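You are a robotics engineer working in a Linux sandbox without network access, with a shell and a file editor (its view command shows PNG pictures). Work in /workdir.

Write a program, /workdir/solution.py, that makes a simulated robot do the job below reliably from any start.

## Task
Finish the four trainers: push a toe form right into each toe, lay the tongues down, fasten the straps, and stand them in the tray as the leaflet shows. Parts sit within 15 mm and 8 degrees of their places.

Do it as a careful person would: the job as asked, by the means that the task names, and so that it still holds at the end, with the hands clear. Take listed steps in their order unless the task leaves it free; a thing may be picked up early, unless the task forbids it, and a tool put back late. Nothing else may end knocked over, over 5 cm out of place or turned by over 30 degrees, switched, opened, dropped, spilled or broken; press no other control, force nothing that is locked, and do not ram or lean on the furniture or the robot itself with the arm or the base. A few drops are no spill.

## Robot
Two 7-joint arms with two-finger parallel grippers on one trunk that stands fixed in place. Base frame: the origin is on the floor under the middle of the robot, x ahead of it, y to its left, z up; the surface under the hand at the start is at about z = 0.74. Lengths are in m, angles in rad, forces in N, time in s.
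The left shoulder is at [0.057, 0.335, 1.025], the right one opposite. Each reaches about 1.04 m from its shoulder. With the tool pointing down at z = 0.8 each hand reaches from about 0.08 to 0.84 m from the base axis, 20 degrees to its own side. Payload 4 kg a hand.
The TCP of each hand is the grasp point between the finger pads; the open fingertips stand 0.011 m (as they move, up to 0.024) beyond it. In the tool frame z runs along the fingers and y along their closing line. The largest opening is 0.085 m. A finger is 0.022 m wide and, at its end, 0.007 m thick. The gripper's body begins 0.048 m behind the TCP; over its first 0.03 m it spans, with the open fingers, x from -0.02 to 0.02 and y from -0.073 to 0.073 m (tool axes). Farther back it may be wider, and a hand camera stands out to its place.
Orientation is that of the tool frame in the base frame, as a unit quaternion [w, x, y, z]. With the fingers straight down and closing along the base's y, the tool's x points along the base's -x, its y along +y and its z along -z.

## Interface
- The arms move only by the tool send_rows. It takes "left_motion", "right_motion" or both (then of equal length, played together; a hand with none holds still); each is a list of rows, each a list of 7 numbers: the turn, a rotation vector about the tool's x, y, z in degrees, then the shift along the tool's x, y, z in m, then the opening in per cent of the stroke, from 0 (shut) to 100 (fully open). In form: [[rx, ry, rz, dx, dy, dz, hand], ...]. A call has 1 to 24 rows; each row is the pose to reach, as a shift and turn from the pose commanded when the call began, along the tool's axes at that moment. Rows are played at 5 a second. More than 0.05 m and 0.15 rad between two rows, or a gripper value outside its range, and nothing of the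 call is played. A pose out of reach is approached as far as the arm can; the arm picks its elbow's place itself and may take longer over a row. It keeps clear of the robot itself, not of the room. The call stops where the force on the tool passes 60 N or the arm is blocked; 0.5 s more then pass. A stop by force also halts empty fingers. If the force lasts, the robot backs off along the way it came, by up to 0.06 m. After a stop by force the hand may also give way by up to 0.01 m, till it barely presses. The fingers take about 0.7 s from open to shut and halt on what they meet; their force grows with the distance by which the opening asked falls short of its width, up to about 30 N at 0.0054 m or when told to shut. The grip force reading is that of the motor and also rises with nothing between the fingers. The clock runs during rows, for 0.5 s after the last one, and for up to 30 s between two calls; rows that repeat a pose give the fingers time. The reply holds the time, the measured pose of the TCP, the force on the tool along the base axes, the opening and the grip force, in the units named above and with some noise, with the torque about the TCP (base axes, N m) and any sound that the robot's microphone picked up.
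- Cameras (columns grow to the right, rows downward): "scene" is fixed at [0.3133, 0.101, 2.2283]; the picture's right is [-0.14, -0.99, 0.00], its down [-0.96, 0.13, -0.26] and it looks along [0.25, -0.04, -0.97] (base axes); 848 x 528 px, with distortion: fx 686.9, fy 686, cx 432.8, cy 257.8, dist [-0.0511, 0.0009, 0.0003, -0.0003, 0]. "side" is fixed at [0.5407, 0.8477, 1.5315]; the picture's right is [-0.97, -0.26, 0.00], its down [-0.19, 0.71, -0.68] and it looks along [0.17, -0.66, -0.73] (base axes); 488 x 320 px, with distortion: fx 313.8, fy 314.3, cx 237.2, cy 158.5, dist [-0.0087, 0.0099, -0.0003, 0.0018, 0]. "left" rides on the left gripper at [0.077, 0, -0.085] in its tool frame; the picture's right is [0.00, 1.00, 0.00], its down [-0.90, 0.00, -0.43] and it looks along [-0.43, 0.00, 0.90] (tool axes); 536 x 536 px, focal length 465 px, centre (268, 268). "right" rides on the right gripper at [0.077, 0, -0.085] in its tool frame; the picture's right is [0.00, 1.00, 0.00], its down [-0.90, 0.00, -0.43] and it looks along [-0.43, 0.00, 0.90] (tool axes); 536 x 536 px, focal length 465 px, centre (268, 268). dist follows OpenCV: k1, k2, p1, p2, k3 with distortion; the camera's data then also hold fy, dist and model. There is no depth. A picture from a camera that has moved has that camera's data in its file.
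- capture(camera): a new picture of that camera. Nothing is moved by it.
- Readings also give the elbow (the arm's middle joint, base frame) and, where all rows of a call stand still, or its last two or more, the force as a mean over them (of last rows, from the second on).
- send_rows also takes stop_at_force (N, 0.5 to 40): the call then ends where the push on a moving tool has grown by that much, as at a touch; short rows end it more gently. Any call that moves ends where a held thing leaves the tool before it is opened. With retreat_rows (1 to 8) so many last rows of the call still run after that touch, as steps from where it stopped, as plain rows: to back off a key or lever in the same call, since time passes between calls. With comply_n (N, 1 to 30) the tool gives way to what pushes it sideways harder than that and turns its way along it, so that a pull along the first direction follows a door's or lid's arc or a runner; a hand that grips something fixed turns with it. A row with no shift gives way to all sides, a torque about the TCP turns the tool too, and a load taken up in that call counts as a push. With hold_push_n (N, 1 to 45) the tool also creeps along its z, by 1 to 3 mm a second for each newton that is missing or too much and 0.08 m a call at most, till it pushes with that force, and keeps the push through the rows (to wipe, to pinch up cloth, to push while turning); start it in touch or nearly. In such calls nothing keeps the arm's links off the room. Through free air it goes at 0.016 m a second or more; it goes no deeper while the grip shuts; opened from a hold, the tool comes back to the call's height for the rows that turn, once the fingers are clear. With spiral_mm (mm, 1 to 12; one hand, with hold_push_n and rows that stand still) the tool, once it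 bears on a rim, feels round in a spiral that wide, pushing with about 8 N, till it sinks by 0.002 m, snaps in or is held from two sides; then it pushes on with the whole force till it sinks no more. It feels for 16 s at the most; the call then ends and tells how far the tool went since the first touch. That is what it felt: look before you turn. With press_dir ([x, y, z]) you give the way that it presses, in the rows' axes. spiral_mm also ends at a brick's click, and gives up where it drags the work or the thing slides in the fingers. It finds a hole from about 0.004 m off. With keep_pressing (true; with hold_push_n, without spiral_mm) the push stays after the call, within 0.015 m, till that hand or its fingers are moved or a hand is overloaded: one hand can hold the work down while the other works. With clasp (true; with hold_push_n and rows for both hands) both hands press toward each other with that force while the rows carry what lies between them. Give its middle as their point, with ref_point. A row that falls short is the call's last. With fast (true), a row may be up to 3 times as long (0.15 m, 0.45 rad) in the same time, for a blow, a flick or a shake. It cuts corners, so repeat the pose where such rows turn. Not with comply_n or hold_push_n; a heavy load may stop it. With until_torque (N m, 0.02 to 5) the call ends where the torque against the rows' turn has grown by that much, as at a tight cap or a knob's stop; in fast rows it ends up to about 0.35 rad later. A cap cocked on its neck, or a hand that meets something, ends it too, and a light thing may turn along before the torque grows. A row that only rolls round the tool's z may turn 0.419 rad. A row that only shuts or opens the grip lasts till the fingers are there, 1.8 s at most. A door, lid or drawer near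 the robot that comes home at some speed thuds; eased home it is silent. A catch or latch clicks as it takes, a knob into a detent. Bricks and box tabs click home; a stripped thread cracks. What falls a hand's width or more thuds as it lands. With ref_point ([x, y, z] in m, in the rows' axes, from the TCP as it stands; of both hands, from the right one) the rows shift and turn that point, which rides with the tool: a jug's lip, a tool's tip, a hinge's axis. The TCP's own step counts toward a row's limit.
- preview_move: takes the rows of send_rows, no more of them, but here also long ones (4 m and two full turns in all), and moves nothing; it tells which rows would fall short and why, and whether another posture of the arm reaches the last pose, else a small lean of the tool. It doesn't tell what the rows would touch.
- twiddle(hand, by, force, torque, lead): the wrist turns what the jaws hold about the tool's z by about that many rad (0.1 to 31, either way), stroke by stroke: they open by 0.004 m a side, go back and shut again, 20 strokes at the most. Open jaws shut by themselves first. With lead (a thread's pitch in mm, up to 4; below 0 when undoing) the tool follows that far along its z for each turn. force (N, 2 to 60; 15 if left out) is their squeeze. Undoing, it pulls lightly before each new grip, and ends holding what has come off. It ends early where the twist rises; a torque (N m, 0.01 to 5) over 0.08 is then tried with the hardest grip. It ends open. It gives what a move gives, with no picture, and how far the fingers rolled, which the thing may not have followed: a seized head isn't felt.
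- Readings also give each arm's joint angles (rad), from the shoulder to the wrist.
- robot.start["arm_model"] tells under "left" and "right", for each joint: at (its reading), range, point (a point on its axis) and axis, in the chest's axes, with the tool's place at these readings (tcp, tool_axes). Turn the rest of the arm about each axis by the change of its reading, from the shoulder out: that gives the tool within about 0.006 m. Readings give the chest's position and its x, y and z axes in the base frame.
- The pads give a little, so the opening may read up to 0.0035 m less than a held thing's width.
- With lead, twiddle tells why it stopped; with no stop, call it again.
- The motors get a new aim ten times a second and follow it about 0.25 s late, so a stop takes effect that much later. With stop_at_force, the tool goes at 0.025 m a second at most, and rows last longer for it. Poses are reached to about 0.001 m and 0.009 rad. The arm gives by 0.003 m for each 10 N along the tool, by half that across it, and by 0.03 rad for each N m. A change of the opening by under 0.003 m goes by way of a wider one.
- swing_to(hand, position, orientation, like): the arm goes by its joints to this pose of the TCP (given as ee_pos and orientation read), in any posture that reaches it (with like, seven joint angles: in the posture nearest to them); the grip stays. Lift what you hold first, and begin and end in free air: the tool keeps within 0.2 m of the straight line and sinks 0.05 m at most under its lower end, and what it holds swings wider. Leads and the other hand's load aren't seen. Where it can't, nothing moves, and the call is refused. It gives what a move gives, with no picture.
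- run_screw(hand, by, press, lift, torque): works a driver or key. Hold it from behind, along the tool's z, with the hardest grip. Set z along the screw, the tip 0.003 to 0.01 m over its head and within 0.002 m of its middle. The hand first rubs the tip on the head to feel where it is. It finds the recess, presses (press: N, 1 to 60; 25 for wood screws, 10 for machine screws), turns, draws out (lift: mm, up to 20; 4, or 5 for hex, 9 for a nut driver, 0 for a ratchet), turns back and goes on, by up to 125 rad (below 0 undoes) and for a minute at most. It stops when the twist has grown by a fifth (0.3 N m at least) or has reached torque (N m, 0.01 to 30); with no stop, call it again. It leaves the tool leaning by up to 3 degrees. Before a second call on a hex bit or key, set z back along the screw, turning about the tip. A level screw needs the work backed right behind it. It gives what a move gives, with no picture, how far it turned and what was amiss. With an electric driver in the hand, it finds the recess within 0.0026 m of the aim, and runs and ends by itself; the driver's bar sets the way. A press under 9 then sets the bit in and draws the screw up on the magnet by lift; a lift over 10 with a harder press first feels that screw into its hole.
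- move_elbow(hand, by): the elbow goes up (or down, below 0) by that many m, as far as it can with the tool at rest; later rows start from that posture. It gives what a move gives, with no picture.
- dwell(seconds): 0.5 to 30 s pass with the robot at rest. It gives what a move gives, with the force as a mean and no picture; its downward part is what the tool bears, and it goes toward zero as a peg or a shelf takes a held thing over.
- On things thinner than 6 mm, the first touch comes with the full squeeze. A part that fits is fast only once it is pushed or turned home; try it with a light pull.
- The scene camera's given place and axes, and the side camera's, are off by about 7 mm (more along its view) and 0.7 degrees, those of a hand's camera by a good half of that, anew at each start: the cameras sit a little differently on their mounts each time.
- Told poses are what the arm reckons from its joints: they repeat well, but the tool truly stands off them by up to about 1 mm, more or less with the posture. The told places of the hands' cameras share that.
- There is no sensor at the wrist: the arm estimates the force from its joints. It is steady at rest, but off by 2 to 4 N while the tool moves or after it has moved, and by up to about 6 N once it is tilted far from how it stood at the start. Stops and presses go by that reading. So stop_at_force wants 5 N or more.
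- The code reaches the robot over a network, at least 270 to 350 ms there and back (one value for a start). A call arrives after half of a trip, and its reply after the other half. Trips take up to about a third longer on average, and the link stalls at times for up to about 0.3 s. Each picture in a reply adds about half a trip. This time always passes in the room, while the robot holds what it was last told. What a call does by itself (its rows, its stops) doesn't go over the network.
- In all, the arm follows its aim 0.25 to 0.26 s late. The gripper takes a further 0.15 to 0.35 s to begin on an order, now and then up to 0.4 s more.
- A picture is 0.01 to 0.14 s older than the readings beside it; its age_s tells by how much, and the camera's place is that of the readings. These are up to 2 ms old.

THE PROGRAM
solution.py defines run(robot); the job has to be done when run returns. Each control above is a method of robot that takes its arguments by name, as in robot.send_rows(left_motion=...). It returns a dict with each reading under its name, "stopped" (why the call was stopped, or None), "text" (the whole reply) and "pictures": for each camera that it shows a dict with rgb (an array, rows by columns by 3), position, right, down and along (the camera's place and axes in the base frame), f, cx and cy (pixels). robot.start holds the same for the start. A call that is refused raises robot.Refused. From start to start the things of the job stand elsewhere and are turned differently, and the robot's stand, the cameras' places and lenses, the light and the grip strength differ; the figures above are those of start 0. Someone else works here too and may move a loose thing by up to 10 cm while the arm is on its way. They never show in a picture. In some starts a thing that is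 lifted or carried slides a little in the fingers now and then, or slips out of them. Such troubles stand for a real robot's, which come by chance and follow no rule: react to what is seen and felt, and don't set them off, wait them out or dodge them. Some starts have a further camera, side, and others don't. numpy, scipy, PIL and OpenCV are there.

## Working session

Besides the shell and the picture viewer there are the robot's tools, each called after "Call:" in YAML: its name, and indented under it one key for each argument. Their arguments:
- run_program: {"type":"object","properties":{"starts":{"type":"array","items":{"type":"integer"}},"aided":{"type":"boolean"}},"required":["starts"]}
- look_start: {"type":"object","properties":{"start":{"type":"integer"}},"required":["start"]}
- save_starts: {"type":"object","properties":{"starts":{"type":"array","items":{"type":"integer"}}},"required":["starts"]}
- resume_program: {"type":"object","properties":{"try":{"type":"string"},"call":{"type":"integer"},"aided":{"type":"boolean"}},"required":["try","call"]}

Start 0 reads:
t: 0.0
left_ee_pos: [0.4759, 0.2609, 1.0075]
left_orientation: [0.0, 0.0, 1.0, -0.001]
left_contact_force: [0.0, 0.0, 0.0]
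left_torque: [0.0, 0.0, 0.0]
left_finger_gap: 0.0851
left_gripper_force: 0.0
left_joint angles: [-0.576, 0.562, -1.18, 1.595, 0.529, 1.344, 2.471]
left_elbow: [0.2388, 0.4571, 1.3839]
right_ee_pos: [0.5227, -0.1492, 1.0312]
right_orientation: [0.001, 0.002, 1.0, 0.002]
right_contact_force: [0.0, 0.0, 0.0]
right_torque: [0.0, 0.0, 0.0]
right_finger_gap: 0.0851
right_gripper_force: 0.1
right_joint angles: [-0.028, 0.555, -0.7, 1.285, 0.349, 1.421, 2.491]
right_elbow: [0.2779, -0.343, 1.3852]
chest position: [-0.0001, -0.0, 1.0249]
chest axes: [[1.0, -0.0004, 0.0], [0.0004, 1.0, 0.0], [0.0, 0.0, 1.0]]
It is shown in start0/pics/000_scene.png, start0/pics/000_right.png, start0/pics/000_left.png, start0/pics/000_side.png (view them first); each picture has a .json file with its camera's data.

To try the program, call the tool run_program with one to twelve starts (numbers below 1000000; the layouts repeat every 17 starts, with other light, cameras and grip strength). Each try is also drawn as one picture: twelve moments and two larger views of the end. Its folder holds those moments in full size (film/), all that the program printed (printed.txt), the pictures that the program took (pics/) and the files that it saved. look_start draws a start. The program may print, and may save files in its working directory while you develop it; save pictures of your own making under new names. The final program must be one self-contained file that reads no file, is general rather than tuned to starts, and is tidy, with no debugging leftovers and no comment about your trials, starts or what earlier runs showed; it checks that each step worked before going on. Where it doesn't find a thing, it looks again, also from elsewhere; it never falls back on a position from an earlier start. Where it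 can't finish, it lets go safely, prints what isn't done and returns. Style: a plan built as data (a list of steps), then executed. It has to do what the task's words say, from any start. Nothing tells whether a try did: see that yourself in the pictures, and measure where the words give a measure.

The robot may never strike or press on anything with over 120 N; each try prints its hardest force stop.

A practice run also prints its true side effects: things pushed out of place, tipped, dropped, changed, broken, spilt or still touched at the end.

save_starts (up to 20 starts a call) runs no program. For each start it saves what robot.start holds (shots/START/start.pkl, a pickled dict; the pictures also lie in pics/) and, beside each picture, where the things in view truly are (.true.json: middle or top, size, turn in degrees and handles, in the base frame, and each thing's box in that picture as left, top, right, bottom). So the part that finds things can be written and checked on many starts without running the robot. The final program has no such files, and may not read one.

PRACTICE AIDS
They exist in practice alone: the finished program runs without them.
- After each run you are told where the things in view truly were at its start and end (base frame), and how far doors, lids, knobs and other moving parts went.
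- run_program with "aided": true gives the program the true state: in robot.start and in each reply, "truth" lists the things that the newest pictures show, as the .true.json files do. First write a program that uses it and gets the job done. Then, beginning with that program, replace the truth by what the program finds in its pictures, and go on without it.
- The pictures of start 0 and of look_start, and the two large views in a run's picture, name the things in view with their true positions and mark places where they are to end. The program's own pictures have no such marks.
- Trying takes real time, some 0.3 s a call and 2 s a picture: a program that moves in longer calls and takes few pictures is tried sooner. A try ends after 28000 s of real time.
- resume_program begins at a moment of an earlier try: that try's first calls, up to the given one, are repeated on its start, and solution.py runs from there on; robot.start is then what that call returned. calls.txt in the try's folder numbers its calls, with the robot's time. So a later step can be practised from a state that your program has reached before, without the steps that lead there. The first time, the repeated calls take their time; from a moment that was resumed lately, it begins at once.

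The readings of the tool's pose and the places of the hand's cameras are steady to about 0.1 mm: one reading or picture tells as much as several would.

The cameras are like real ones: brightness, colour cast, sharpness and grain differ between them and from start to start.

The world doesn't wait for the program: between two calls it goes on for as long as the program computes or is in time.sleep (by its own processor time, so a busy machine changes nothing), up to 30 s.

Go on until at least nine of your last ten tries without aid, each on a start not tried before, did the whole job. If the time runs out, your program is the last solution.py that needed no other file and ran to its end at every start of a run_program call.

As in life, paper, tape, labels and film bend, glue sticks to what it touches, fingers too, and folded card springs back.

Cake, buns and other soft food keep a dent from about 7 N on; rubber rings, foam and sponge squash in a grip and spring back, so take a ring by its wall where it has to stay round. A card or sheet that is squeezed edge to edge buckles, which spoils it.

```bash
cd /workdir && ls -laR . | head -50 && for f in start0/pics/*.json; do echo $f; cat $f; echo; done; nproc; free -g; python3 -V
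```

```text
.:
total 16
drwxr-xr-x  4 agent agent 4096 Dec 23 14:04 .
drwxr-xr-x 22 root  root  4096 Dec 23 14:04 ..
drwxr-xr-x  2 agent agent 4096 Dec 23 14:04 pics
drwxr-xr-x  3 agent agent 4096 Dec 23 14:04 start0

./pics:
total 8
drwxr-xr-x 2 agent agent 4096 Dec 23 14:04 .
drwxr-xr-x 4 agent agent 4096 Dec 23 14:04 ..

./start0:
total 12
drwxr-xr-x 3 agent agent 4096 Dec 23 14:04 .
drwxr-xr-x 4 agent agent 4096 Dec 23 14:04 ..
drwxr-xr-x 2 agent agent 4096 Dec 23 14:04 pics

./start0/pics:
total 1584
drwxr-xr-x 2 agent agent   4096 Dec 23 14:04 .
drwxr-xr-x 3 agent agent   4096 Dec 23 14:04 ..
-rw-r--r-- 1 agent agent    195 Jan  1  1970 000_left.json
-rw-r--r-- 1 agent agent 331974 Jan  1  1970 000_left.png
-rw-r--r-- 1 agent agent    194 Jan  1  1970 000_right.json
-rw-r--r-- 1 agent agent 440797 Jan  1  1970 000_right.png
-rw-r--r-- 1 agent agent    276 Jan  1  1970 000_scene.json
-rw-r--r-- 1 agent agent 574805 Jan  1  1970 000_scene.png
-rw-r--r-- 1 agent agent    278 Jan  1  1970 000_side.json
-rw-r--r-- 1 agent agent 241254 Jan  1  1970 000_side.png
start0/pics/000_left.json
{"position": [0.3994, 0.2614, 1.092], "right": [-0.0006, 1.0, -0.0016], "down": [0.9023, 0.0013, 0.4311], "along": [0.4311, -0.0012, -0.9023], "f": 465.3, "cx": 268.0, "cy": 268.0, "age_s": 0.11}
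start0/pics/000_right.json
{"position": [0.4452, -0.1491, 1.1153], "right": [0.0022, 1.0, 0.0027], "down": [0.902, -0.0031, 0.4318], "along": [0.4318, 0.0016, -0.902], "f": 465.3, "cx": 268.0, "cy": 268.0, "age_s": 0.104}
start0/pics/000_scene.json
{"position": [0.3133, 0.101, 2.2283], "right": [-0.1395, -0.9902, 0.0], "down": [-0.9569, 0.1348, -0.2572], "along": [0.2546, -0.0359, -0.9664], "f": 686.9, "cx": 432.8, "cy": 257.8, "fy": 686.0, "dist": [-0.0511, 0.0009, 0.0003, -0.0003, 0], "model": "radial", "age_s": 0.13}
start0/pics/000_side.json
{"position": [0.5407, 0.8477, 1.5315], "right": [-0.9665, -0.2567, 0.0], "down": [-0.1882, 0.7088, -0.6799], "along": [0.1745, -0.6571, -0.7333], "f": 313.8, "cx": 237.2, "cy": 158.5, "fy": 314.3, "dist": [-0.0087, 0.0099, -0.0003, 0.0018, 0], "model": "radial", "age_s": 0.131}
2
               total        used        free      shared  buff/cache   available
Mem:               3           0           3           0           0           3
Swap:              0           0           0
Python 3.13.15
```

View /workdir/start0/pics/000_scene.png

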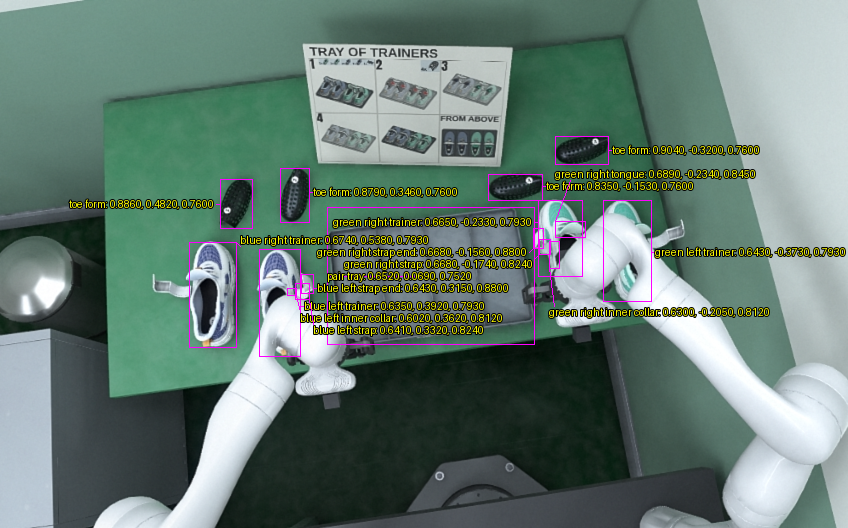

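View /workdir/start0/pics/000_right.png

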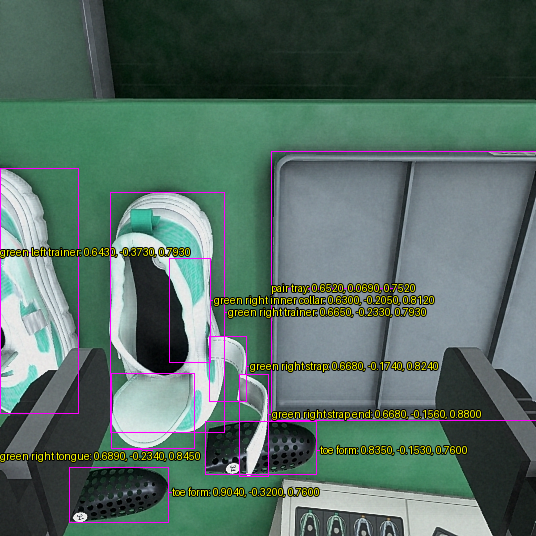

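View /workdir/start0/pics/000_left.png

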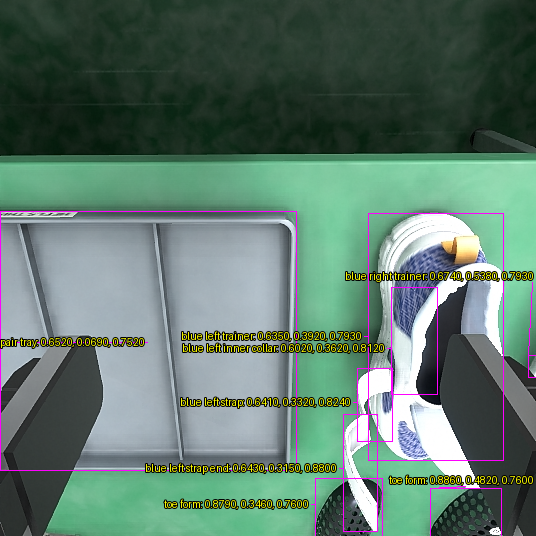

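View /workdir/start0/pics/000_side.png

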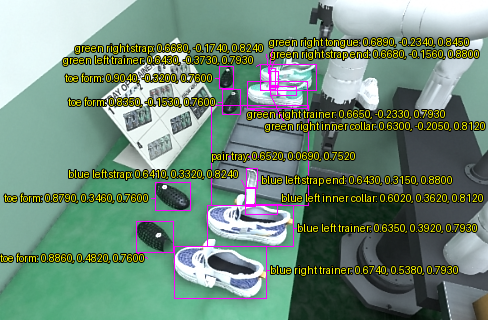

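Call:
save_starts:
  starts: [0,1,2,3,4,5,6,7,8,9,10,11,12,13,14,15,16]

```text
shots/0: start.pkl, pics/000_scene.true.json, pics/000_right.true.json, pics/000_left.true.json, pics/000_side.true.json
shots/1: start.pkl, pics/000_scene.true.json, pics/000_right.true.json, pics/000_left.true.json, pics/000_side.true.json
shots/2: start.pkl, pics/000_scene.true.json, pics/000_right.true.json, pics/000_left.true.json, pics/000_side.true.json
shots/3: start.pkl, pics/000_scene.true.json, pics/000_right.true.json, pics/000_left.true.json, pics/000_side.true.json
shots/4: start.pkl, pics/000_scene.true.json, pics/000_right.true.json, pics/000_left.true.json, pics/000_side.true.json
shots/5: start.pkl, pics/000_scene.true.json, pics/000_right.true.json, pics/000_left.true.json, pics/000_side.true.json
shots/6: start.pkl, pics/000_scene.true.json, pics/000_right.true.json, pics/000_left.true.json, pics/000_side.true.json
shots/7: start.pkl, pics/000_scene.true.json, pics/000_right.true.json, pics/000_left.true.json, pics/000_side.true.json
shots/8: start.pkl, pics/000_scene.true.json, pics/000_right.true.json, pics/000_left.true.json, pics/000_side.true.json
shots/9: start.pkl, pics/000_scene.true.json, pics/000_right.true.json, pics/000_left.true.json, pics/000_side.true.json
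shots/10: start.pkl, pics/000_scene.true.json, pics/000_right.true.json, pics/000_left.true.json, pics/000_side.true.json
shots/11: start.pkl, pics/000_scene.true.json, pics/000_right.true.json, pics/000_left.true.json, pics/000_side.true.json
shots/12: start.pkl, pics/000_scene.true.json, pics/000_right.true.json, pics/000_left.true.json, pics/000_side.true.json
shots/13: start.pkl, pics/000_scene.true.json, pics/000_right.true.json, pics/000_left.true.json, pics/000_side.true.json
shots/14: start.pkl, pics/000_scene.true.json, pics/000_right.true.json, pics/000_left.true.json, pics/000_side.true.json
shots/15: start.pkl, pics/000_scene.true.json, pics/000_right.true.json, pics/000_left.true.json, pics/000_side.true.json
shots/16: start.pkl, pics/000_scene.true.json, pics/000_right.true.json, pics/000_left.true.json, pics/000_side.true.json
```

```bash
cd /workdir && ls -R shots/0 shots/1; cat shots/0/pics/000_scene.true.json; echo; python3 -c "
import pickle
d=pickle.load(open('shots/0/start.pkl','rb'))
for k,v in d.items():
    if k=='pictures':
        for c,p in v.items(): print(c,{a:(b.shape if hasattr(b,'shape') and a=='rgb' else b) for a,b in p.items()})
    else: print(k,v)
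"; pip list 2>/dev/null; which gcc g++ clang
```

```text
shots/0:
pics
start.pkl

shots/0/pics:
000_left.json
000_left.png
000_left.true.json
000_right.json
000_right.png
000_right.true.json
000_scene.json
000_scene.png
000_scene.true.json
000_side.json
000_side.png
000_side.true.json

shots/1:
pics
start.pkl

shots/1/pics:
000_left.json
000_left.png
000_left.true.json
000_right.json
000_right.png
000_right.true.json
000_scene.json
000_scene.png
000_scene.true.json
000_side.json
000_side.png
000_side.true.json
{"time_s": 0.0, "things": [{"name": "pair tray", "centre": [0.652, 0.069, 0.752], "size": [0.424, 0.262, 0.024], "yaw": -90.0, "tilt": 0, "foot_top_z": [0.74, 0.764], "box": [327, 207, 534, 344]}, {"name": "blue left trainer", "centre": [0.635, 0.392, 0.793], "size": [0.086, 0.238, 0.106], "yaw": -86.0, "tilt": 0, "foot_top_z": [0.74, 0.846], "box": [259, 249, 300, 356]}, {"name": "toe form", "centre": [0.886, 0.482, 0.76], "size": [0.059, 0.115, 0.04], "yaw": -112.0, "tilt": 0, "foot_top_z": [0.74, 0.78], "box": [220, 179, 252, 228]}, {"name": "blue right trainer", "centre": [0.674, 0.538, 0.793], "size": [0.086, 0.238, 0.106], "yaw": -93.0, "tilt": 0, "foot_top_z": [0.74, 0.846], "box": [189, 242, 236, 347]}, {"name": "toe form", "centre": [0.879, 0.346, 0.76], "size": [0.059, 0.115, 0.04], "yaw": 72.0, "tilt": 0, "foot_top_z": [0.74, 0.78], "box": [280, 168, 309, 222]}, {"name": "green left trainer", "centre": [0.643, -0.373, 0.793], "size": [0.086, 0.238, 0.106], "yaw": -89.0, "tilt": 0, "foot_top_z": [0.74, 0.846], "box": [603, 200, 651, 301]}, {"name": "toe form", "centre": [0.835, -0.153, 0.76], "size": [0.059, 0.115, 0.04], "yaw": -2.0, "tilt": 0, "foot_top_z": [0.74, 0.78], "box": [488, 174, 542, 200]}, {"name": "green right trainer", "centre": [0.665, -0.233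, 0.793], "size": [0.086, 0.238, 0.106], "yaw": -90.0, "tilt": 0, "foot_top_z": [0.74, 0.846], "box": [538, 200, 582, 276]}, {"name": "toe form", "centre": [0.904, -0.32, 0.76], "size": [0.059, 0.115, 0.04], "yaw": 4.0, "tilt": 0, "foot_top_z": [0.74, 0.78], "box": [555, 136, 608, 164]}, {"name": "green right strap end", "centre": [0.668, -0.156, 0.88], "moves": "turns", "axis": [-1.0, 0.0, 0.0], "pivot": [0.668, -0.168, 0.851], "now": 68.8, "shut_open": [0.0, 70.0], "box": [533, 228, 543, 248]}, {"name": "blue left strap end", "centre": [0.643, 0.315, 0.88], "moves": "turns", "axis": [1.0, 0.06, 0.0], "pivot": [0.642, 0.327, 0.851], "now": 68.8, "shut_open": [0.0, 70.0], "box": [301, 274, 313, 293]}, {"name": "green right inner collar", "centre": [0.63, -0.205, 0.812], "moves": "turns", "axis": [-0.99, -0.09, 0.09], "pivot": [0.637, -0.201, 0.798], "now": -0.0, "shut_open": [0.0, 28.0], "box": [549, 241, 559, 268]}, {"name": "blue left inner collar", "centre": [0.602, 0.362, 0.812], "moves": "turns", "axis": [1.0, -0.03, -0.09], "pivot": [0.609, 0.358, 0.798], "now": -0.0, "shut_open": [0.0, 28.0], "box": [287, 288, 296, 295]}, {"name": "green right strap", "centre": [0.668, -0.174, 0.824], "handles": [[0.668, -0.167, 0.843]], "moves": "turns", "axis": [-1.0, 0.0, 0.0], "pivot": [0.668, -0.195, 0.802], "now": 86.0, "shut_open": [0.0, 88.0], "box": [539, 239, 550, 254]}, {"name": "blue left strap", "centre": [0.641, 0.332, 0.824], "handles": [[0.642, 0.326, 0.843]], "moves": "turns", "axis": [1.0, 0.06, 0.0], "pivot": [0.64, 0.354, 0.802], "now": 86.0, "shut_open": [0.0, 88.0], "box": [295, 283, 309, 299]}, {"name": "green right tongue", "centre": [0.689, -0.234, 0.845], "handles": [[0.692, -0.234, 0.872]], "moves": "turns", "axis": [0.0, 1.0, 0.0], "pivot": [0.696, -0.234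, 0.808], "now": 60.0, "shut_open": [0.0, 75.0], "box": [555, 221, 585, 237]}]}
stopped None
text t: 0.0
left_ee_pos: [0.4759, 0.2609, 1.0075]
left_orientation: [0.0, 0.0, 1.0, -0.001]
left_contact_force: [0.0, 0.0, 0.0]
left_torque: [0.0, 0.0, 0.0]
left_finger_gap: 0.0851
left_gripper_force: 0.0
left_joint angles: [-0.576, 0.562, -1.18, 1.595, 0.529, 1.344, 2.471]
left_elbow: [0.2388, 0.4571, 1.3839]
right_ee_pos: [0.5227, -0.1492, 1.0312]
right_orientation: [0.001, 0.002, 1.0, 0.002]
right_contact_force: [0.0, 0.0, 0.0]
right_torque: [0.0, 0.0, 0.0]
right_finger_gap: 0.0851
right_gripper_force: 0.1
right_joint angles: [-0.028, 0.555, -0.7, 1.285, 0.349, 1.421, 2.491]
right_elbow: [0.2779, -0.343, 1.3852]
chest position: [-0.0001, -0.0, 1.0249]
chest axes: [[1.0, -0.0004, 0.0], [0.0004, 1.0, 0.0], [0.0, 0.0, 1.0]]
t 0.0
left_ee_pos [0.4759, 0.2609, 1.0075]
left_orientation [0.0, 0.0, 1.0, -0.001]
left_contact_force [0.0, 0.0, 0.0]
left_torque [0.0, 0.0, 0.0]
left_finger_gap 0.0851
left_gripper_force 0.0
left_joint angles [-0.576, 0.562, -1.18, 1.595, 0.529, 1.344, 2.471]
left_elbow [0.2388, 0.4571, 1.3839]
right_ee_pos [0.5227, -0.1492, 1.0312]
right_orientation [0.001, 0.002, 1.0, 0.002]
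right_contact_force [0.0, 0.0, 0.0]
right_torque [0.0, 0.0, 0.0]
right_finger_gap 0.0851
right_gripper_force 0.1
right_joint angles [-0.028, 0.555, -0.7, 1.285, 0.349, 1.421, 2.491]
right_elbow [0.2779, -0.343, 1.3852]
chest position [-0.0001, -0.0, 1.0249]
chest axes [[1.0, -0.0004, 0.0], [0.0004, 1.0, 0.0], [0.0, 0.0, 1.0]]
scene {'position': array([0.3133, 0.101 , 2.2283]), 'right': array([-0.1395, -0.9902,  0.    ]), 'down': array([-0.9569,  0.1348, -0.2572]), 'along': array([ 0.2546, -0.0359, -0.9664]), 'f': 686.9, 'cx': 432.8, 'cy': 257.8, 'fy': 686.0, 'dist': array([-0.0511,  0.0009,  0.0003, -0.0003,  0.    ]), 'model': 'radial', 'age_s': 0.13, 'rgb': (528, 848, 3)}
right {'position': array([ 0.4452, -0.1491,  1.1153]), 'right': array([0.0022, 1.    , 0.0027]), 'down': array([ 0.902 , -0.0031,  0.4318]), 'along': array([ 0.4318,  0.0016, -0.902 ]), 'f': 465.3, 'cx': 268.0, 'cy': 268.0, 'age_s': 0.104, 'rgb': (536, 536, 3)}
left {'position': array([0.3994, 0.2614, 1.092 ]), 'right': array([-6.0e-04,  1.0e+00, -1.6e-03]), 'down': array([0.9023, 0.0013, 0.4311]), 'along': array([ 0.4311, -0.0012, -0.9023]), 'f': 465.3, 'cx': 268.0, 'cy': 268.0, 'age_s': 0.11, 'rgb': (536, 536, 3)}
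side {'position': array([0.5407, 0.8477, 1.5315]), 'right': array([-0.9665, -0.2567,  0.    ]), 'down': array([-0.1882,  0.7088, -0.6799]), 'along': array([ 0.1745, -0.6571, -0.7333]), 'f': 313.8, 'cx': 237.2, 'cy': 158.5, 'fy': 314.3, 'dist': array([-0.0087,  0.0099, -0.0003,  0.0018,  0.    ]), 'model': 'radial', 'age_s': 0.131, 'rgb': (320, 488, 3)}
arm_model {'left': {'at': [-0.57561, 0.56165, -1.17914, 1.59453, 0.52849, 1.34443, 2.47069], 'range': [[-3.05433, 3.05433], [-2.19911, 2.19911], [-3.05433, 3.05433], [0.03491, 2.53073], [-3.05433, 3.05433], [-2.04204, 2.04204], [-3.05433, 3.05433]], 'point': [[0.06, 0.33, -0.1284], [0.0571, 0.3345, 0.0], [0.1476, 0.4008, 0.1781], [0.2387, 0.4571, 0.3593], [0.395, 0.326, 0.3159], [0.4757, 0.2616, 0.2922], [0.4757, 0.2613, 0.1248]], 'axis': [[0.0, 0.0, -1.0], [-0.5444, 0.8388, 0.0], [0.4467, 0.2899, 0.8464], [0.4484, 0.7461, -0.4922], [0.7634, -0.6062, -0.2233], [0.6217, 0.7832, -0.0008], [0.0004, -0.0013, -1.0]], 'slides': [False, False, False, False, False, False, False], 'tcp': [0.4757, 0.2611, -0.0173], 'tool_axes': [[-1.0, 0.0001, -0.0004], [0.0001, 1.0, -0.0013], [0.0004, -0.0013, -1.0]]}, 'right': {'at': [-0.02723, 0.55519, -0.70023, 1.28439, 0.34872, 1.42087, 2.49146], 'range': [[-3.05433, 3.05433], [-2.19911, 2.19911], [-3.05433, 3.05433], [0.03491, 2.53073], [-3.05433, 3.05433], [-2.04204, 2.04204], [-3.05433, 3.05433]], 'point': [[0.06, -0.33, -0.1284], [0.0599, -0.3354, 0.0], [0.1705, -0.3448, 0.1788], [0.278, -0.3428, 0.3597], [0.4391, -0.2134, 0.3314], [0.5225, -0.1501, 0.3158], [0.5226, -0.1494, 0.1484]], 'axis': [[0.0, 0.0, 1.0], [0.0272, 0.9996, 0.0], [-0.5269, 0.0143, -0.8498], [-0.5266, 0.7793, 0.3396], [-0.7888, -0.5969, 0.1466], [-0.6032, 0.7976, 0.0018], [-0.0012, -0.0031, 1.0]], 'slides': [False, False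, False, False, False, False, False], 'tcp': [0.5228, -0.149, 0.0063], 'tool_axes': [[-1.0, 0.0027, -0.0012], [0.0027, 1.0, 0.0031], [0.0012, 0.0031, -1.0]]}}which: no gcc in (/usr/local/sbin:/usr/local/bin:/usr/sbin:/usr/bin:/sbin:/bin)
which: no g++ in (/usr/local/sbin:/usr/local/bin:/usr/sbin:/usr/bin:/sbin:/bin)
which: no clang in (/usr/local/sbin:/usr/local/bin:/usr/sbin:/usr/bin:/sbin:/bin)
```

View /workdir/shots/0/pics/000_scene.png

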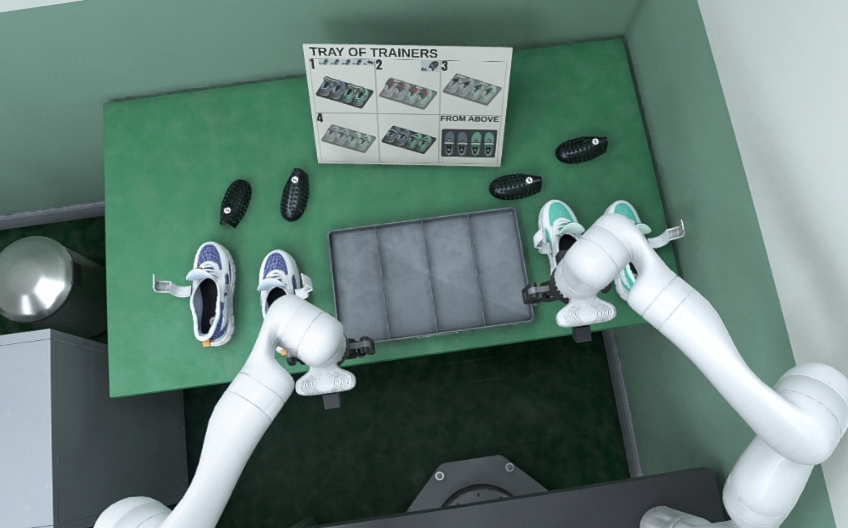

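```bash
cd /workdir && mkdir -p v && python3 -c "
import cv2, numpy as np, json
for k in range(3):
    ims=[]
    for s in range(6*k,6*k+6):
        im=cv2.imread(f'shots/{min(s,16)}/pics/000_scene.png')
        print(s,im.shape)
        im=cv2.resize(im,(848,528))
        cv2.putText(im,str(s),(10,40),0,1.2,(0,0,255),3)
        ims.append(im)
    cv2.imwrite(f'v/m{k}.png',np.vstack([np.hstack(ims[i:i+2]) for i in (0,2,4)]))
for s in range(17):
    print('---',s)
    th={}
    import glob
    seen=set()
    for f in sorted(glob.glob(f'shots/{s}/pics/*.true.json')):
        for t in json.load(open(f))['things']:
            key=(t['name'],tuple(t['centre']))
            if key in seen: continue
            seen.add(key)
            if 'size' in t: th[key]=t
    for k in sorted(th): print(k,th[k]['size'],th[k]['yaw'],th[k]['tilt'],th[k]['foot_top_z'])
"; python3 -c "
import cv2,scipy,numpy,PIL;print(cv2.__version__,scipy.__version__,numpy.__version__,PIL.__version__)"; ls /usr/local/lib/python3.13/site-packages
```

```text
0 (528, 848, 3)
1 (528, 848, 3)
2 (528, 848, 3)
3 (528, 848, 3)
4 (528, 848, 3)
5 (528, 848, 3)
6 (528, 848, 3)
7 (528, 848, 3)
8 (528, 848, 3)
9 (528, 848, 3)
10 (528, 848, 3)
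11 (528, 848, 3)
12 (528, 848, 3)
13 (528, 848, 3)
14 (528, 848, 3)
15 (528, 848, 3)
16 (528, 848, 3)
17 (528, 848, 3)
--- 0
('blue left trainer', (0.635, 0.392, 0.793)) [0.086, 0.238, 0.106] -86.0 0 [0.74, 0.846]
('blue right trainer', (0.674, 0.538, 0.793)) [0.086, 0.238, 0.106] -93.0 0 [0.74, 0.846]
('green left trainer', (0.643, -0.373, 0.793)) [0.086, 0.238, 0.106] -89.0 0 [0.74, 0.846]
('green right trainer', (0.665, -0.233, 0.793)) [0.086, 0.238, 0.106] -90.0 0 [0.74, 0.846]
('pair tray', (0.652, 0.069, 0.752)) [0.424, 0.262, 0.024] -90.0 0 [0.74, 0.764]
('toe form', (0.835, -0.153, 0.76)) [0.059, 0.115, 0.04] -2.0 0 [0.74, 0.78]
('toe form', (0.879, 0.346, 0.76)) [0.059, 0.115, 0.04] 72.0 0 [0.74, 0.78]
('toe form', (0.886, 0.482, 0.76)) [0.059, 0.115, 0.04] -112.0 0 [0.74, 0.78]
('toe form', (0.904, -0.32, 0.76)) [0.059, 0.115, 0.04] 4.0 0 [0.74, 0.78]
--- 1
('blue left trainer', (0.72, 0.372, 0.793)) [0.086, 0.238, 0.106] -90.0 0 [0.74, 0.846]
('blue right trainer', (0.707, 0.56, 0.793)) [0.086, 0.238, 0.106] -49.0 0 [0.74, 0.846]
('green left trainer', (0.682, -0.365, 0.793)) [0.086, 0.238, 0.106] -78.0 0 [0.74, 0.846]
('green right trainer', (0.693, -0.192, 0.793)) [0.086, 0.238, 0.106] -86.0 0 [0.74, 0.846]
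('pair tray', (0.701, 0.094, 0.752)) [0.424, 0.262, 0.024] -90.0 0 [0.74, 0.764]
('toe form', (0.887, -0.142, 0.76)) [0.059, 0.115, 0.04] 0.0 0 [0.74, 0.78]
('toe form', (0.903, 0.505, 0.76)) [0.059, 0.115, 0.04] -29.0 0 [0.74, 0.78]
('toe form', (0.909, 0.247, 0.76)) [0.059, 0.115, 0.04] -178.0 0 [0.74, 0.78]
('toe form', (1.007, -0.321, 0.76)) [0.059, 0.115, 0.04] -75.0 0 [0.74, 0.78]
--- 2
('blue left trainer', (0.661, 0.386, 0.793)) [0.086, 0.238, 0.106] -87.0 0 [0.74, 0.846]
('blue right trainer', (0.646, 0.547, 0.793)) [0.086, 0.238, 0.106] -110.0 0 [0.74, 0.846]
('green left trainer', (0.655, -0.377, 0.793)) [0.086, 0.238, 0.106] -68.0 0 [0.74, 0.846]
('green right trainer', (0.637, -0.209, 0.793)) [0.086, 0.238, 0.106] -97.0 0 [0.74, 0.846]
('pair tray', (0.651, 0.089, 0.752)) [0.424, 0.262, 0.024] -91.0 0 [0.74, 0.764]
('toe form', (0.845, 0.326, 0.76)) [0.059, 0.115, 0.04] 178.0 0 [0.74, 0.78]
('toe form', (0.848, 0.585, 0.76)) [0.059, 0.115, 0.04] -87.0 0 [0.74, 0.78]
('toe form', (0.85, -0.162, 0.76)) [0.059, 0.115, 0.04] -3.0 0 [0.74, 0.78]
('toe form', (0.969, -0.263, 0.76)) [0.059, 0.115, 0.04] -88.0 0 [0.74, 0.78]
--- 3
('blue left trainer', (0.648, 0.397, 0.793)) [0.086, 0.238, 0.106] -86.0 0 [0.74, 0.846]
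('blue right trainer', (0.628, 0.585, 0.793)) [0.086, 0.238, 0.106] -73.0 0 [0.74, 0.846]
('green left trainer', (0.642, -0.363, 0.793)) [0.086, 0.238, 0.106] -97.0 0 [0.74, 0.846]
('green right trainer', (0.643, -0.199, 0.793)) [0.086, 0.238, 0.106] -94.0 0 [0.74, 0.846]
('pair tray', (0.661, 0.083, 0.752)) [0.424, 0.262, 0.024] -90.0 0 [0.74, 0.764]
('toe form', (0.851, -0.193, 0.76)) [0.059, 0.115, 0.04] -1.0 0 [0.74, 0.78]
('toe form', (0.886, -0.339, 0.76)) [0.059, 0.115, 0.04] 127.0 0 [0.74, 0.78]
('toe form', (0.891, 0.305, 0.76)) [0.059, 0.115, 0.04] -169.0 0 [0.74, 0.78]
('toe form', (0.966, 0.453, 0.76)) [0.059, 0.115, 0.04] 133.0 0 [0.74, 0.78]
--- 4
('blue left trainer', (0.701, 0.37, 0.793)) [0.086, 0.238, 0.106] -88.0 0 [0.74, 0.846]
('blue right trainer', (0.686, 0.579, 0.793)) [0.086, 0.238, 0.106] -35.0 0 [0.74, 0.846]
('green left trainer', (0.719, -0.328, 0.793)) [0.086, 0.238, 0.106] -88.0 0 [0.74, 0.846]
('green right trainer', (0.692, -0.217, 0.793)) [0.086, 0.238, 0.106] -88.0 0 [0.74, 0.846]
('pair tray', (0.692, 0.079, 0.752)) [0.424, 0.262, 0.024] -89.0 0 [0.74, 0.764]
('toe form', (0.877, 0.318, 0.76)) [0.059, 0.115, 0.04] 177.0 0 [0.74, 0.78]
('toe form', (0.889, -0.22, 0.76)) [0.059, 0.115, 0.04] -4.0 0 [0.74, 0.78]
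('toe form', (0.937, -0.386, 0.76)) [0.059, 0.115, 0.04] 119.0 0 [0.74, 0.78]
('toe form', (0.997, 0.506, 0.76)) [0.059, 0.115, 0.04] -60.0 0 [0.74, 0.78]
--- 5
('blue left trainer', (0.696, 0.362, 0.793)) [0.086, 0.238, 0.106] -86.0 0 [0.74, 0.846]
('blue right trainer', (0.679, 0.487, 0.793)) [0.086, 0.238, 0.106] -91.0 0 [0.74, 0.846]
('green left trainer', (0.697, -0.377, 0.793)) [0.086, 0.238, 0.106] -111.0 0 [0.74, 0.846]
('green right trainer', (0.688, -0.221, 0.793)) [0.086, 0.238, 0.106] -96.0 0 [0.74, 0.846]
('pair tray', (0.714, 0.081, 0.752)) [0.424, 0.262, 0.024] -89.0 0 [0.74, 0.764]
('toe form', (0.879, -0.202, 0.76)) [0.059, 0.115, 0.04] -4.0 0 [0.74, 0.78]
('toe form', (0.892, 0.302, 0.76)) [0.059, 0.115, 0.04] -179.0 0 [0.74, 0.78]
('toe form', (0.914, -0.356, 0.76)) [0.059, 0.115, 0.04] 147.0 0 [0.74, 0.78]
('toe form', (0.977, 0.515, 0.76)) [0.059, 0.115, 0.04] -78.0 0 [0.74, 0.78]
--- 6
('blue left trainer', (0.698, 0.365, 0.793)) [0.086, 0.238, 0.106] -90.0 0 [0.74, 0.846]
('blue right trainer', (0.71, 0.528, 0.793)) [0.086, 0.238, 0.106] -77.0 0 [0.74, 0.846]
('green left trainer', (0.685, -0.331, 0.793)) [0.086, 0.238, 0.106] -94.0 0 [0.74, 0.846]
('green right trainer', (0.679, -0.201, 0.793)) [0.086, 0.238, 0.106] -95.0 0 [0.74, 0.846]
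('pair tray', (0.711, 0.089, 0.752)) [0.424, 0.262, 0.024] -91.0 0 [0.74, 0.764]
('toe form', (0.893, 0.297, 0.76)) [0.059, 0.115, 0.04] 179.0 0 [0.74, 0.78]
('toe form', (0.902, -0.191, 0.76)) [0.059, 0.115, 0.04] -101.0 0 [0.74, 0.78]
('toe form', (0.905, 0.494, 0.76)) [0.059, 0.115, 0.04] 179.0 0 [0.74, 0.78]
('toe form', (0.969, -0.318, 0.76)) [0.059, 0.115, 0.04] -8.0 0 [0.74, 0.78]
--- 7
('blue left trainer', (0.713, 0.369, 0.793)) [0.086, 0.238, 0.106] -86.0 0 [0.74, 0.846]
('blue right trainer', (0.698, 0.489, 0.793)) [0.086, 0.238, 0.106] -90.0 0 [0.74, 0.846]
('green left trainer', (0.673, -0.352, 0.793)) [0.086, 0.238, 0.106] -89.0 0 [0.74, 0.846]
('green right trainer', (0.706, -0.227, 0.793)) [0.086, 0.238, 0.106] -89.0 0 [0.74, 0.846]
('pair tray', (0.702, 0.077, 0.752)) [0.424, 0.262, 0.024] 92.0 0 [0.74, 0.764]
('toe form', (0.883, 0.368, 0.76)) [0.059, 0.115, 0.04] -179.0 0 [0.74, 0.78]
('toe form', (0.894, -0.353, 0.76)) [0.059, 0.115, 0.04] 23.0 0 [0.74, 0.78]
('toe form', (0.957, -0.19, 0.76)) [0.059, 0.115, 0.04] -85.0 0 [0.74, 0.78]
('toe form', (1.005, 0.399, 0.76)) [0.059, 0.115, 0.04] -76.0 0 [0.74, 0.78]
--- 8
('blue left trainer', (0.679, 0.372, 0.793)) [0.086, 0.238, 0.106] -91.0 0 [0.74, 0.846]
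('blue right trainer', (0.672, 0.544, 0.793)) [0.086, 0.238, 0.106] -49.0 0 [0.74, 0.846]
('green left trainer', (0.7, -0.359, 0.793)) [0.086, 0.238, 0.106] -67.0 0 [0.74, 0.846]
('green right trainer', (0.676, -0.2, 0.793)) [0.086, 0.238, 0.106] -92.0 0 [0.74, 0.846]
('pair tray', (0.717, 0.08, 0.752)) [0.424, 0.262, 0.024] -92.0 0 [0.74, 0.764]
('toe form', (0.894, 0.493, 0.76)) [0.059, 0.115, 0.04] 103.0 0 [0.74, 0.78]
('toe form', (0.9, -0.123, 0.76)) [0.059, 0.115, 0.04] -2.0 0 [0.74, 0.78]
('toe form', (0.949, 0.351, 0.76)) [0.059, 0.115, 0.04] 174.0 0 [0.74, 0.78]
('toe form', (0.965, -0.365, 0.76)) [0.059, 0.115, 0.04] -101.0 0 [0.74, 0.78]
--- 9
('blue left trainer', (0.656, 0.365, 0.793)) [0.086, 0.238, 0.106] -93.0 0 [0.74, 0.846]
('blue right trainer', (0.644, 0.607, 0.793)) [0.086, 0.238, 0.106] -24.0 0 [0.74, 0.846]
('green left trainer', (0.653, -0.353, 0.793)) [0.086, 0.238, 0.106] -104.0 0 [0.74, 0.846]
('green right trainer', (0.65, -0.212, 0.793)) [0.086, 0.238, 0.106] -86.0 0 [0.74, 0.846]
('pair tray', (0.641, 0.069, 0.752)) [0.424, 0.262, 0.024] -90.0 0 [0.74, 0.764]
('toe form', (0.84, -0.378, 0.76)) [0.059, 0.115, 0.04] -3.0 0 [0.74, 0.78]
('toe form', (0.844, 0.324, 0.76)) [0.059, 0.115, 0.04] 177.0 0 [0.74, 0.78]
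('toe form', (0.848, -0.148, 0.76)) [0.059, 0.115, 0.04] 4.0 0 [0.74, 0.78]
('toe form', (0.895, 0.553, 0.76)) [0.059, 0.115, 0.04] 80.0 0 [0.74, 0.78]
--- 10
('blue left trainer', (0.696, 0.371, 0.793)) [0.086, 0.238, 0.106] -92.0 0 [0.74, 0.846]
('blue right trainer', (0.694, 0.565, 0.793)) [0.086, 0.238, 0.106] -4.0 0 [0.74, 0.846]
('green left trainer', (0.697, -0.374, 0.793)) [0.086, 0.238, 0.106] -80.0 0 [0.74, 0.846]
('green right trainer', (0.701, -0.232, 0.793)) [0.086, 0.238, 0.106] -93.0 0 [0.74, 0.846]
('pair tray', (0.713, 0.081, 0.752)) [0.424, 0.262, 0.024] -89.0 0 [0.74, 0.764]
('toe form', (0.893, -0.19, 0.76)) [0.059, 0.115, 0.04] 3.0 0 [0.74, 0.78]
('toe form', (0.895, 0.356, 0.76)) [0.059, 0.115, 0.04] -178.0 0 [0.74, 0.78]
('toe form', (0.93, 0.508, 0.76)) [0.059, 0.115, 0.04] 112.0 0 [0.74, 0.78]
('toe form', (0.952, -0.3, 0.76)) [0.059, 0.115, 0.04] 88.0 0 [0.74, 0.78]
--- 11
('blue left trainer', (0.65, 0.363, 0.793)) [0.086, 0.238, 0.106] -88.0 0 [0.74, 0.846]
('blue right trainer', (0.639, 0.498, 0.793)) [0.086, 0.238, 0.106] -97.0 0 [0.74, 0.846]
('green left trainer', (0.636, -0.366, 0.793)) [0.086, 0.238, 0.106] -97.0 0 [0.74, 0.846]
('green right trainer', (0.646, -0.235, 0.793)) [0.086, 0.238, 0.106] -95.0 0 [0.74, 0.846]
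('pair tray', (0.648, 0.071, 0.752)) [0.424, 0.262, 0.024] -90.0 0 [0.74, 0.764]
('toe form', (0.837, 0.295, 0.76)) [0.059, 0.115, 0.04] -168.0 0 [0.74, 0.78]
('toe form', (0.847, -0.214, 0.76)) [0.059, 0.115, 0.04] 13.0 0 [0.74, 0.78]
('toe form', (0.874, 0.5, 0.76)) [0.059, 0.115, 0.04] 179.0 0 [0.74, 0.78]
('toe form', (0.894, -0.39, 0.76)) [0.059, 0.115, 0.04] 179.0 0 [0.74, 0.78]
--- 12
('blue left trainer', (0.633, 0.384, 0.793)) [0.086, 0.238, 0.106] -89.0 0 [0.74, 0.846]
('blue right trainer', (0.655, 0.543, 0.793)) [0.086, 0.238, 0.106] -81.0 0 [0.74, 0.846]
('green left trainer', (0.665, -0.417, 0.793)) [0.086, 0.238, 0.106] -62.0 0 [0.74, 0.846]
('green right trainer', (0.661, -0.245, 0.793)) [0.086, 0.238, 0.106] -91.0 0 [0.74, 0.846]
('pair tray', (0.648, 0.081, 0.752)) [0.424, 0.262, 0.024] -86.0 0 [0.74, 0.764]
('toe form', (0.843, 0.291, 0.76)) [0.059, 0.115, 0.04] 179.0 0 [0.74, 0.78]
('toe form', (0.851, -0.359, 0.76)) [0.059, 0.115, 0.04] 174.0 0 [0.74, 0.78]
('toe form', (0.877, -0.185, 0.76)) [0.059, 0.115, 0.04] -175.0 0 [0.74, 0.78]
('toe form', (0.895, 0.481, 0.76)) [0.059, 0.115, 0.04] 95.0 0 [0.74, 0.78]
--- 13
('blue left trainer', (0.712, 0.368, 0.793)) [0.086, 0.238, 0.106] -85.0 0 [0.74, 0.846]
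('blue right trainer', (0.678, 0.518, 0.793)) [0.086, 0.238, 0.106] -84.0 0 [0.74, 0.846]
('green left trainer', (0.672, -0.335, 0.793)) [0.086, 0.238, 0.106] -90.0 0 [0.74, 0.846]
('green right trainer', (0.698, -0.218, 0.793)) [0.086, 0.238, 0.106] -92.0 0 [0.74, 0.846]
('pair tray', (0.725, 0.08, 0.752)) [0.424, 0.262, 0.024] -90.0 0 [0.74, 0.764]
('toe form', (0.879, -0.364, 0.76)) [0.059, 0.115, 0.04] 155.0 0 [0.74, 0.78]
('toe form', (0.885, 0.363, 0.76)) [0.059, 0.115, 0.04] 179.0 0 [0.74, 0.78]
('toe form', (0.913, 0.513, 0.76)) [0.059, 0.115, 0.04] 111.0 0 [0.74, 0.78]
('toe form', (0.978, -0.208, 0.76)) [0.059, 0.115, 0.04] 92.0 0 [0.74, 0.78]
--- 14
('blue left trainer', (0.66, 0.375, 0.793)) [0.086, 0.238, 0.106] -90.0 0 [0.74, 0.846]
('blue right trainer', (0.665, 0.537, 0.793)) [0.086, 0.238, 0.106] -80.0 0 [0.74, 0.846]
('green left trainer', (0.664, -0.379, 0.793)) [0.086, 0.238, 0.106] -60.0 0 [0.74, 0.846]
('green right trainer', (0.651, -0.21, 0.793)) [0.086, 0.238, 0.106] -92.0 0 [0.74, 0.846]
('pair tray', (0.65, 0.07, 0.752)) [0.424, 0.262, 0.024] -93.0 0 [0.74, 0.764]
('toe form', (0.831, 0.364, 0.76)) [0.059, 0.115, 0.04] -178.0 0 [0.74, 0.78]
('toe form', (0.846, -0.124, 0.76)) [0.059, 0.115, 0.04] -3.0 0 [0.74, 0.78]
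('toe form', (0.849, -0.333, 0.76)) [0.059, 0.115, 0.04] -11.0 0 [0.74, 0.78]
('toe form', (0.937, 0.512, 0.76)) [0.059, 0.115, 0.04] 48.0 0 [0.74, 0.78]
--- 15
('blue left trainer', (0.652, 0.367, 0.793)) [0.086, 0.238, 0.106] -84.0 0 [0.74, 0.846]
('blue right trainer', (0.641, 0.495, 0.793)) [0.086, 0.238, 0.106] -92.0 0 [0.74, 0.846]
('green left trainer', (0.638, -0.4, 0.793)) [0.086, 0.238, 0.106] -90.0 0 [0.74, 0.846]
('green right trainer', (0.652, -0.216, 0.793)) [0.086, 0.238, 0.106] -96.0 0 [0.74, 0.846]
('pair tray', (0.635, 0.075, 0.752)) [0.424, 0.262, 0.024] 87.0 0 [0.74, 0.764]
('toe form', (0.901, -0.209, 0.76)) [0.059, 0.115, 0.04] -125.0 0 [0.74, 0.78]
('toe form', (0.903, -0.379, 0.76)) [0.059, 0.115, 0.04] -138.0 0 [0.74, 0.78]
('toe form', (0.915, 0.379, 0.76)) [0.059, 0.115, 0.04] 84.0 0 [0.74, 0.78]
('toe form', (0.965, 0.516, 0.76)) [0.059, 0.115, 0.04] 110.0 0 [0.74, 0.78]
--- 16
('blue left trainer', (0.684, 0.372, 0.793)) [0.086, 0.238, 0.106] -87.0 0 [0.74, 0.846]
('blue right trainer', (0.681, 0.554, 0.793)) [0.086, 0.238, 0.106] -56.0 0 [0.74, 0.846]
('green left trainer', (0.686, -0.38, 0.793)) [0.086, 0.238, 0.106] -78.0 0 [0.74, 0.846]
('green right trainer', (0.712, -0.242, 0.793)) [0.086, 0.238, 0.106] -88.0 0 [0.74, 0.846]
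('pair tray', (0.693, 0.068, 0.752)) [0.424, 0.262, 0.024] -91.0 0 [0.74, 0.764]
('toe form', (0.883, 0.306, 0.76)) [0.059, 0.115, 0.04] 171.0 0 [0.74, 0.78]
('toe form', (0.939, -0.192, 0.76)) [0.059, 0.115, 0.04] -19.0 0 [0.74, 0.78]
('toe form', (0.951, 0.55, 0.76)) [0.059, 0.115, 0.04] -120.0 0 [0.74, 0.78]
('toe form', (0.979, -0.389, 0.76)) [0.059, 0.115, 0.04] 134.0 0 [0.74, 0.78]
```

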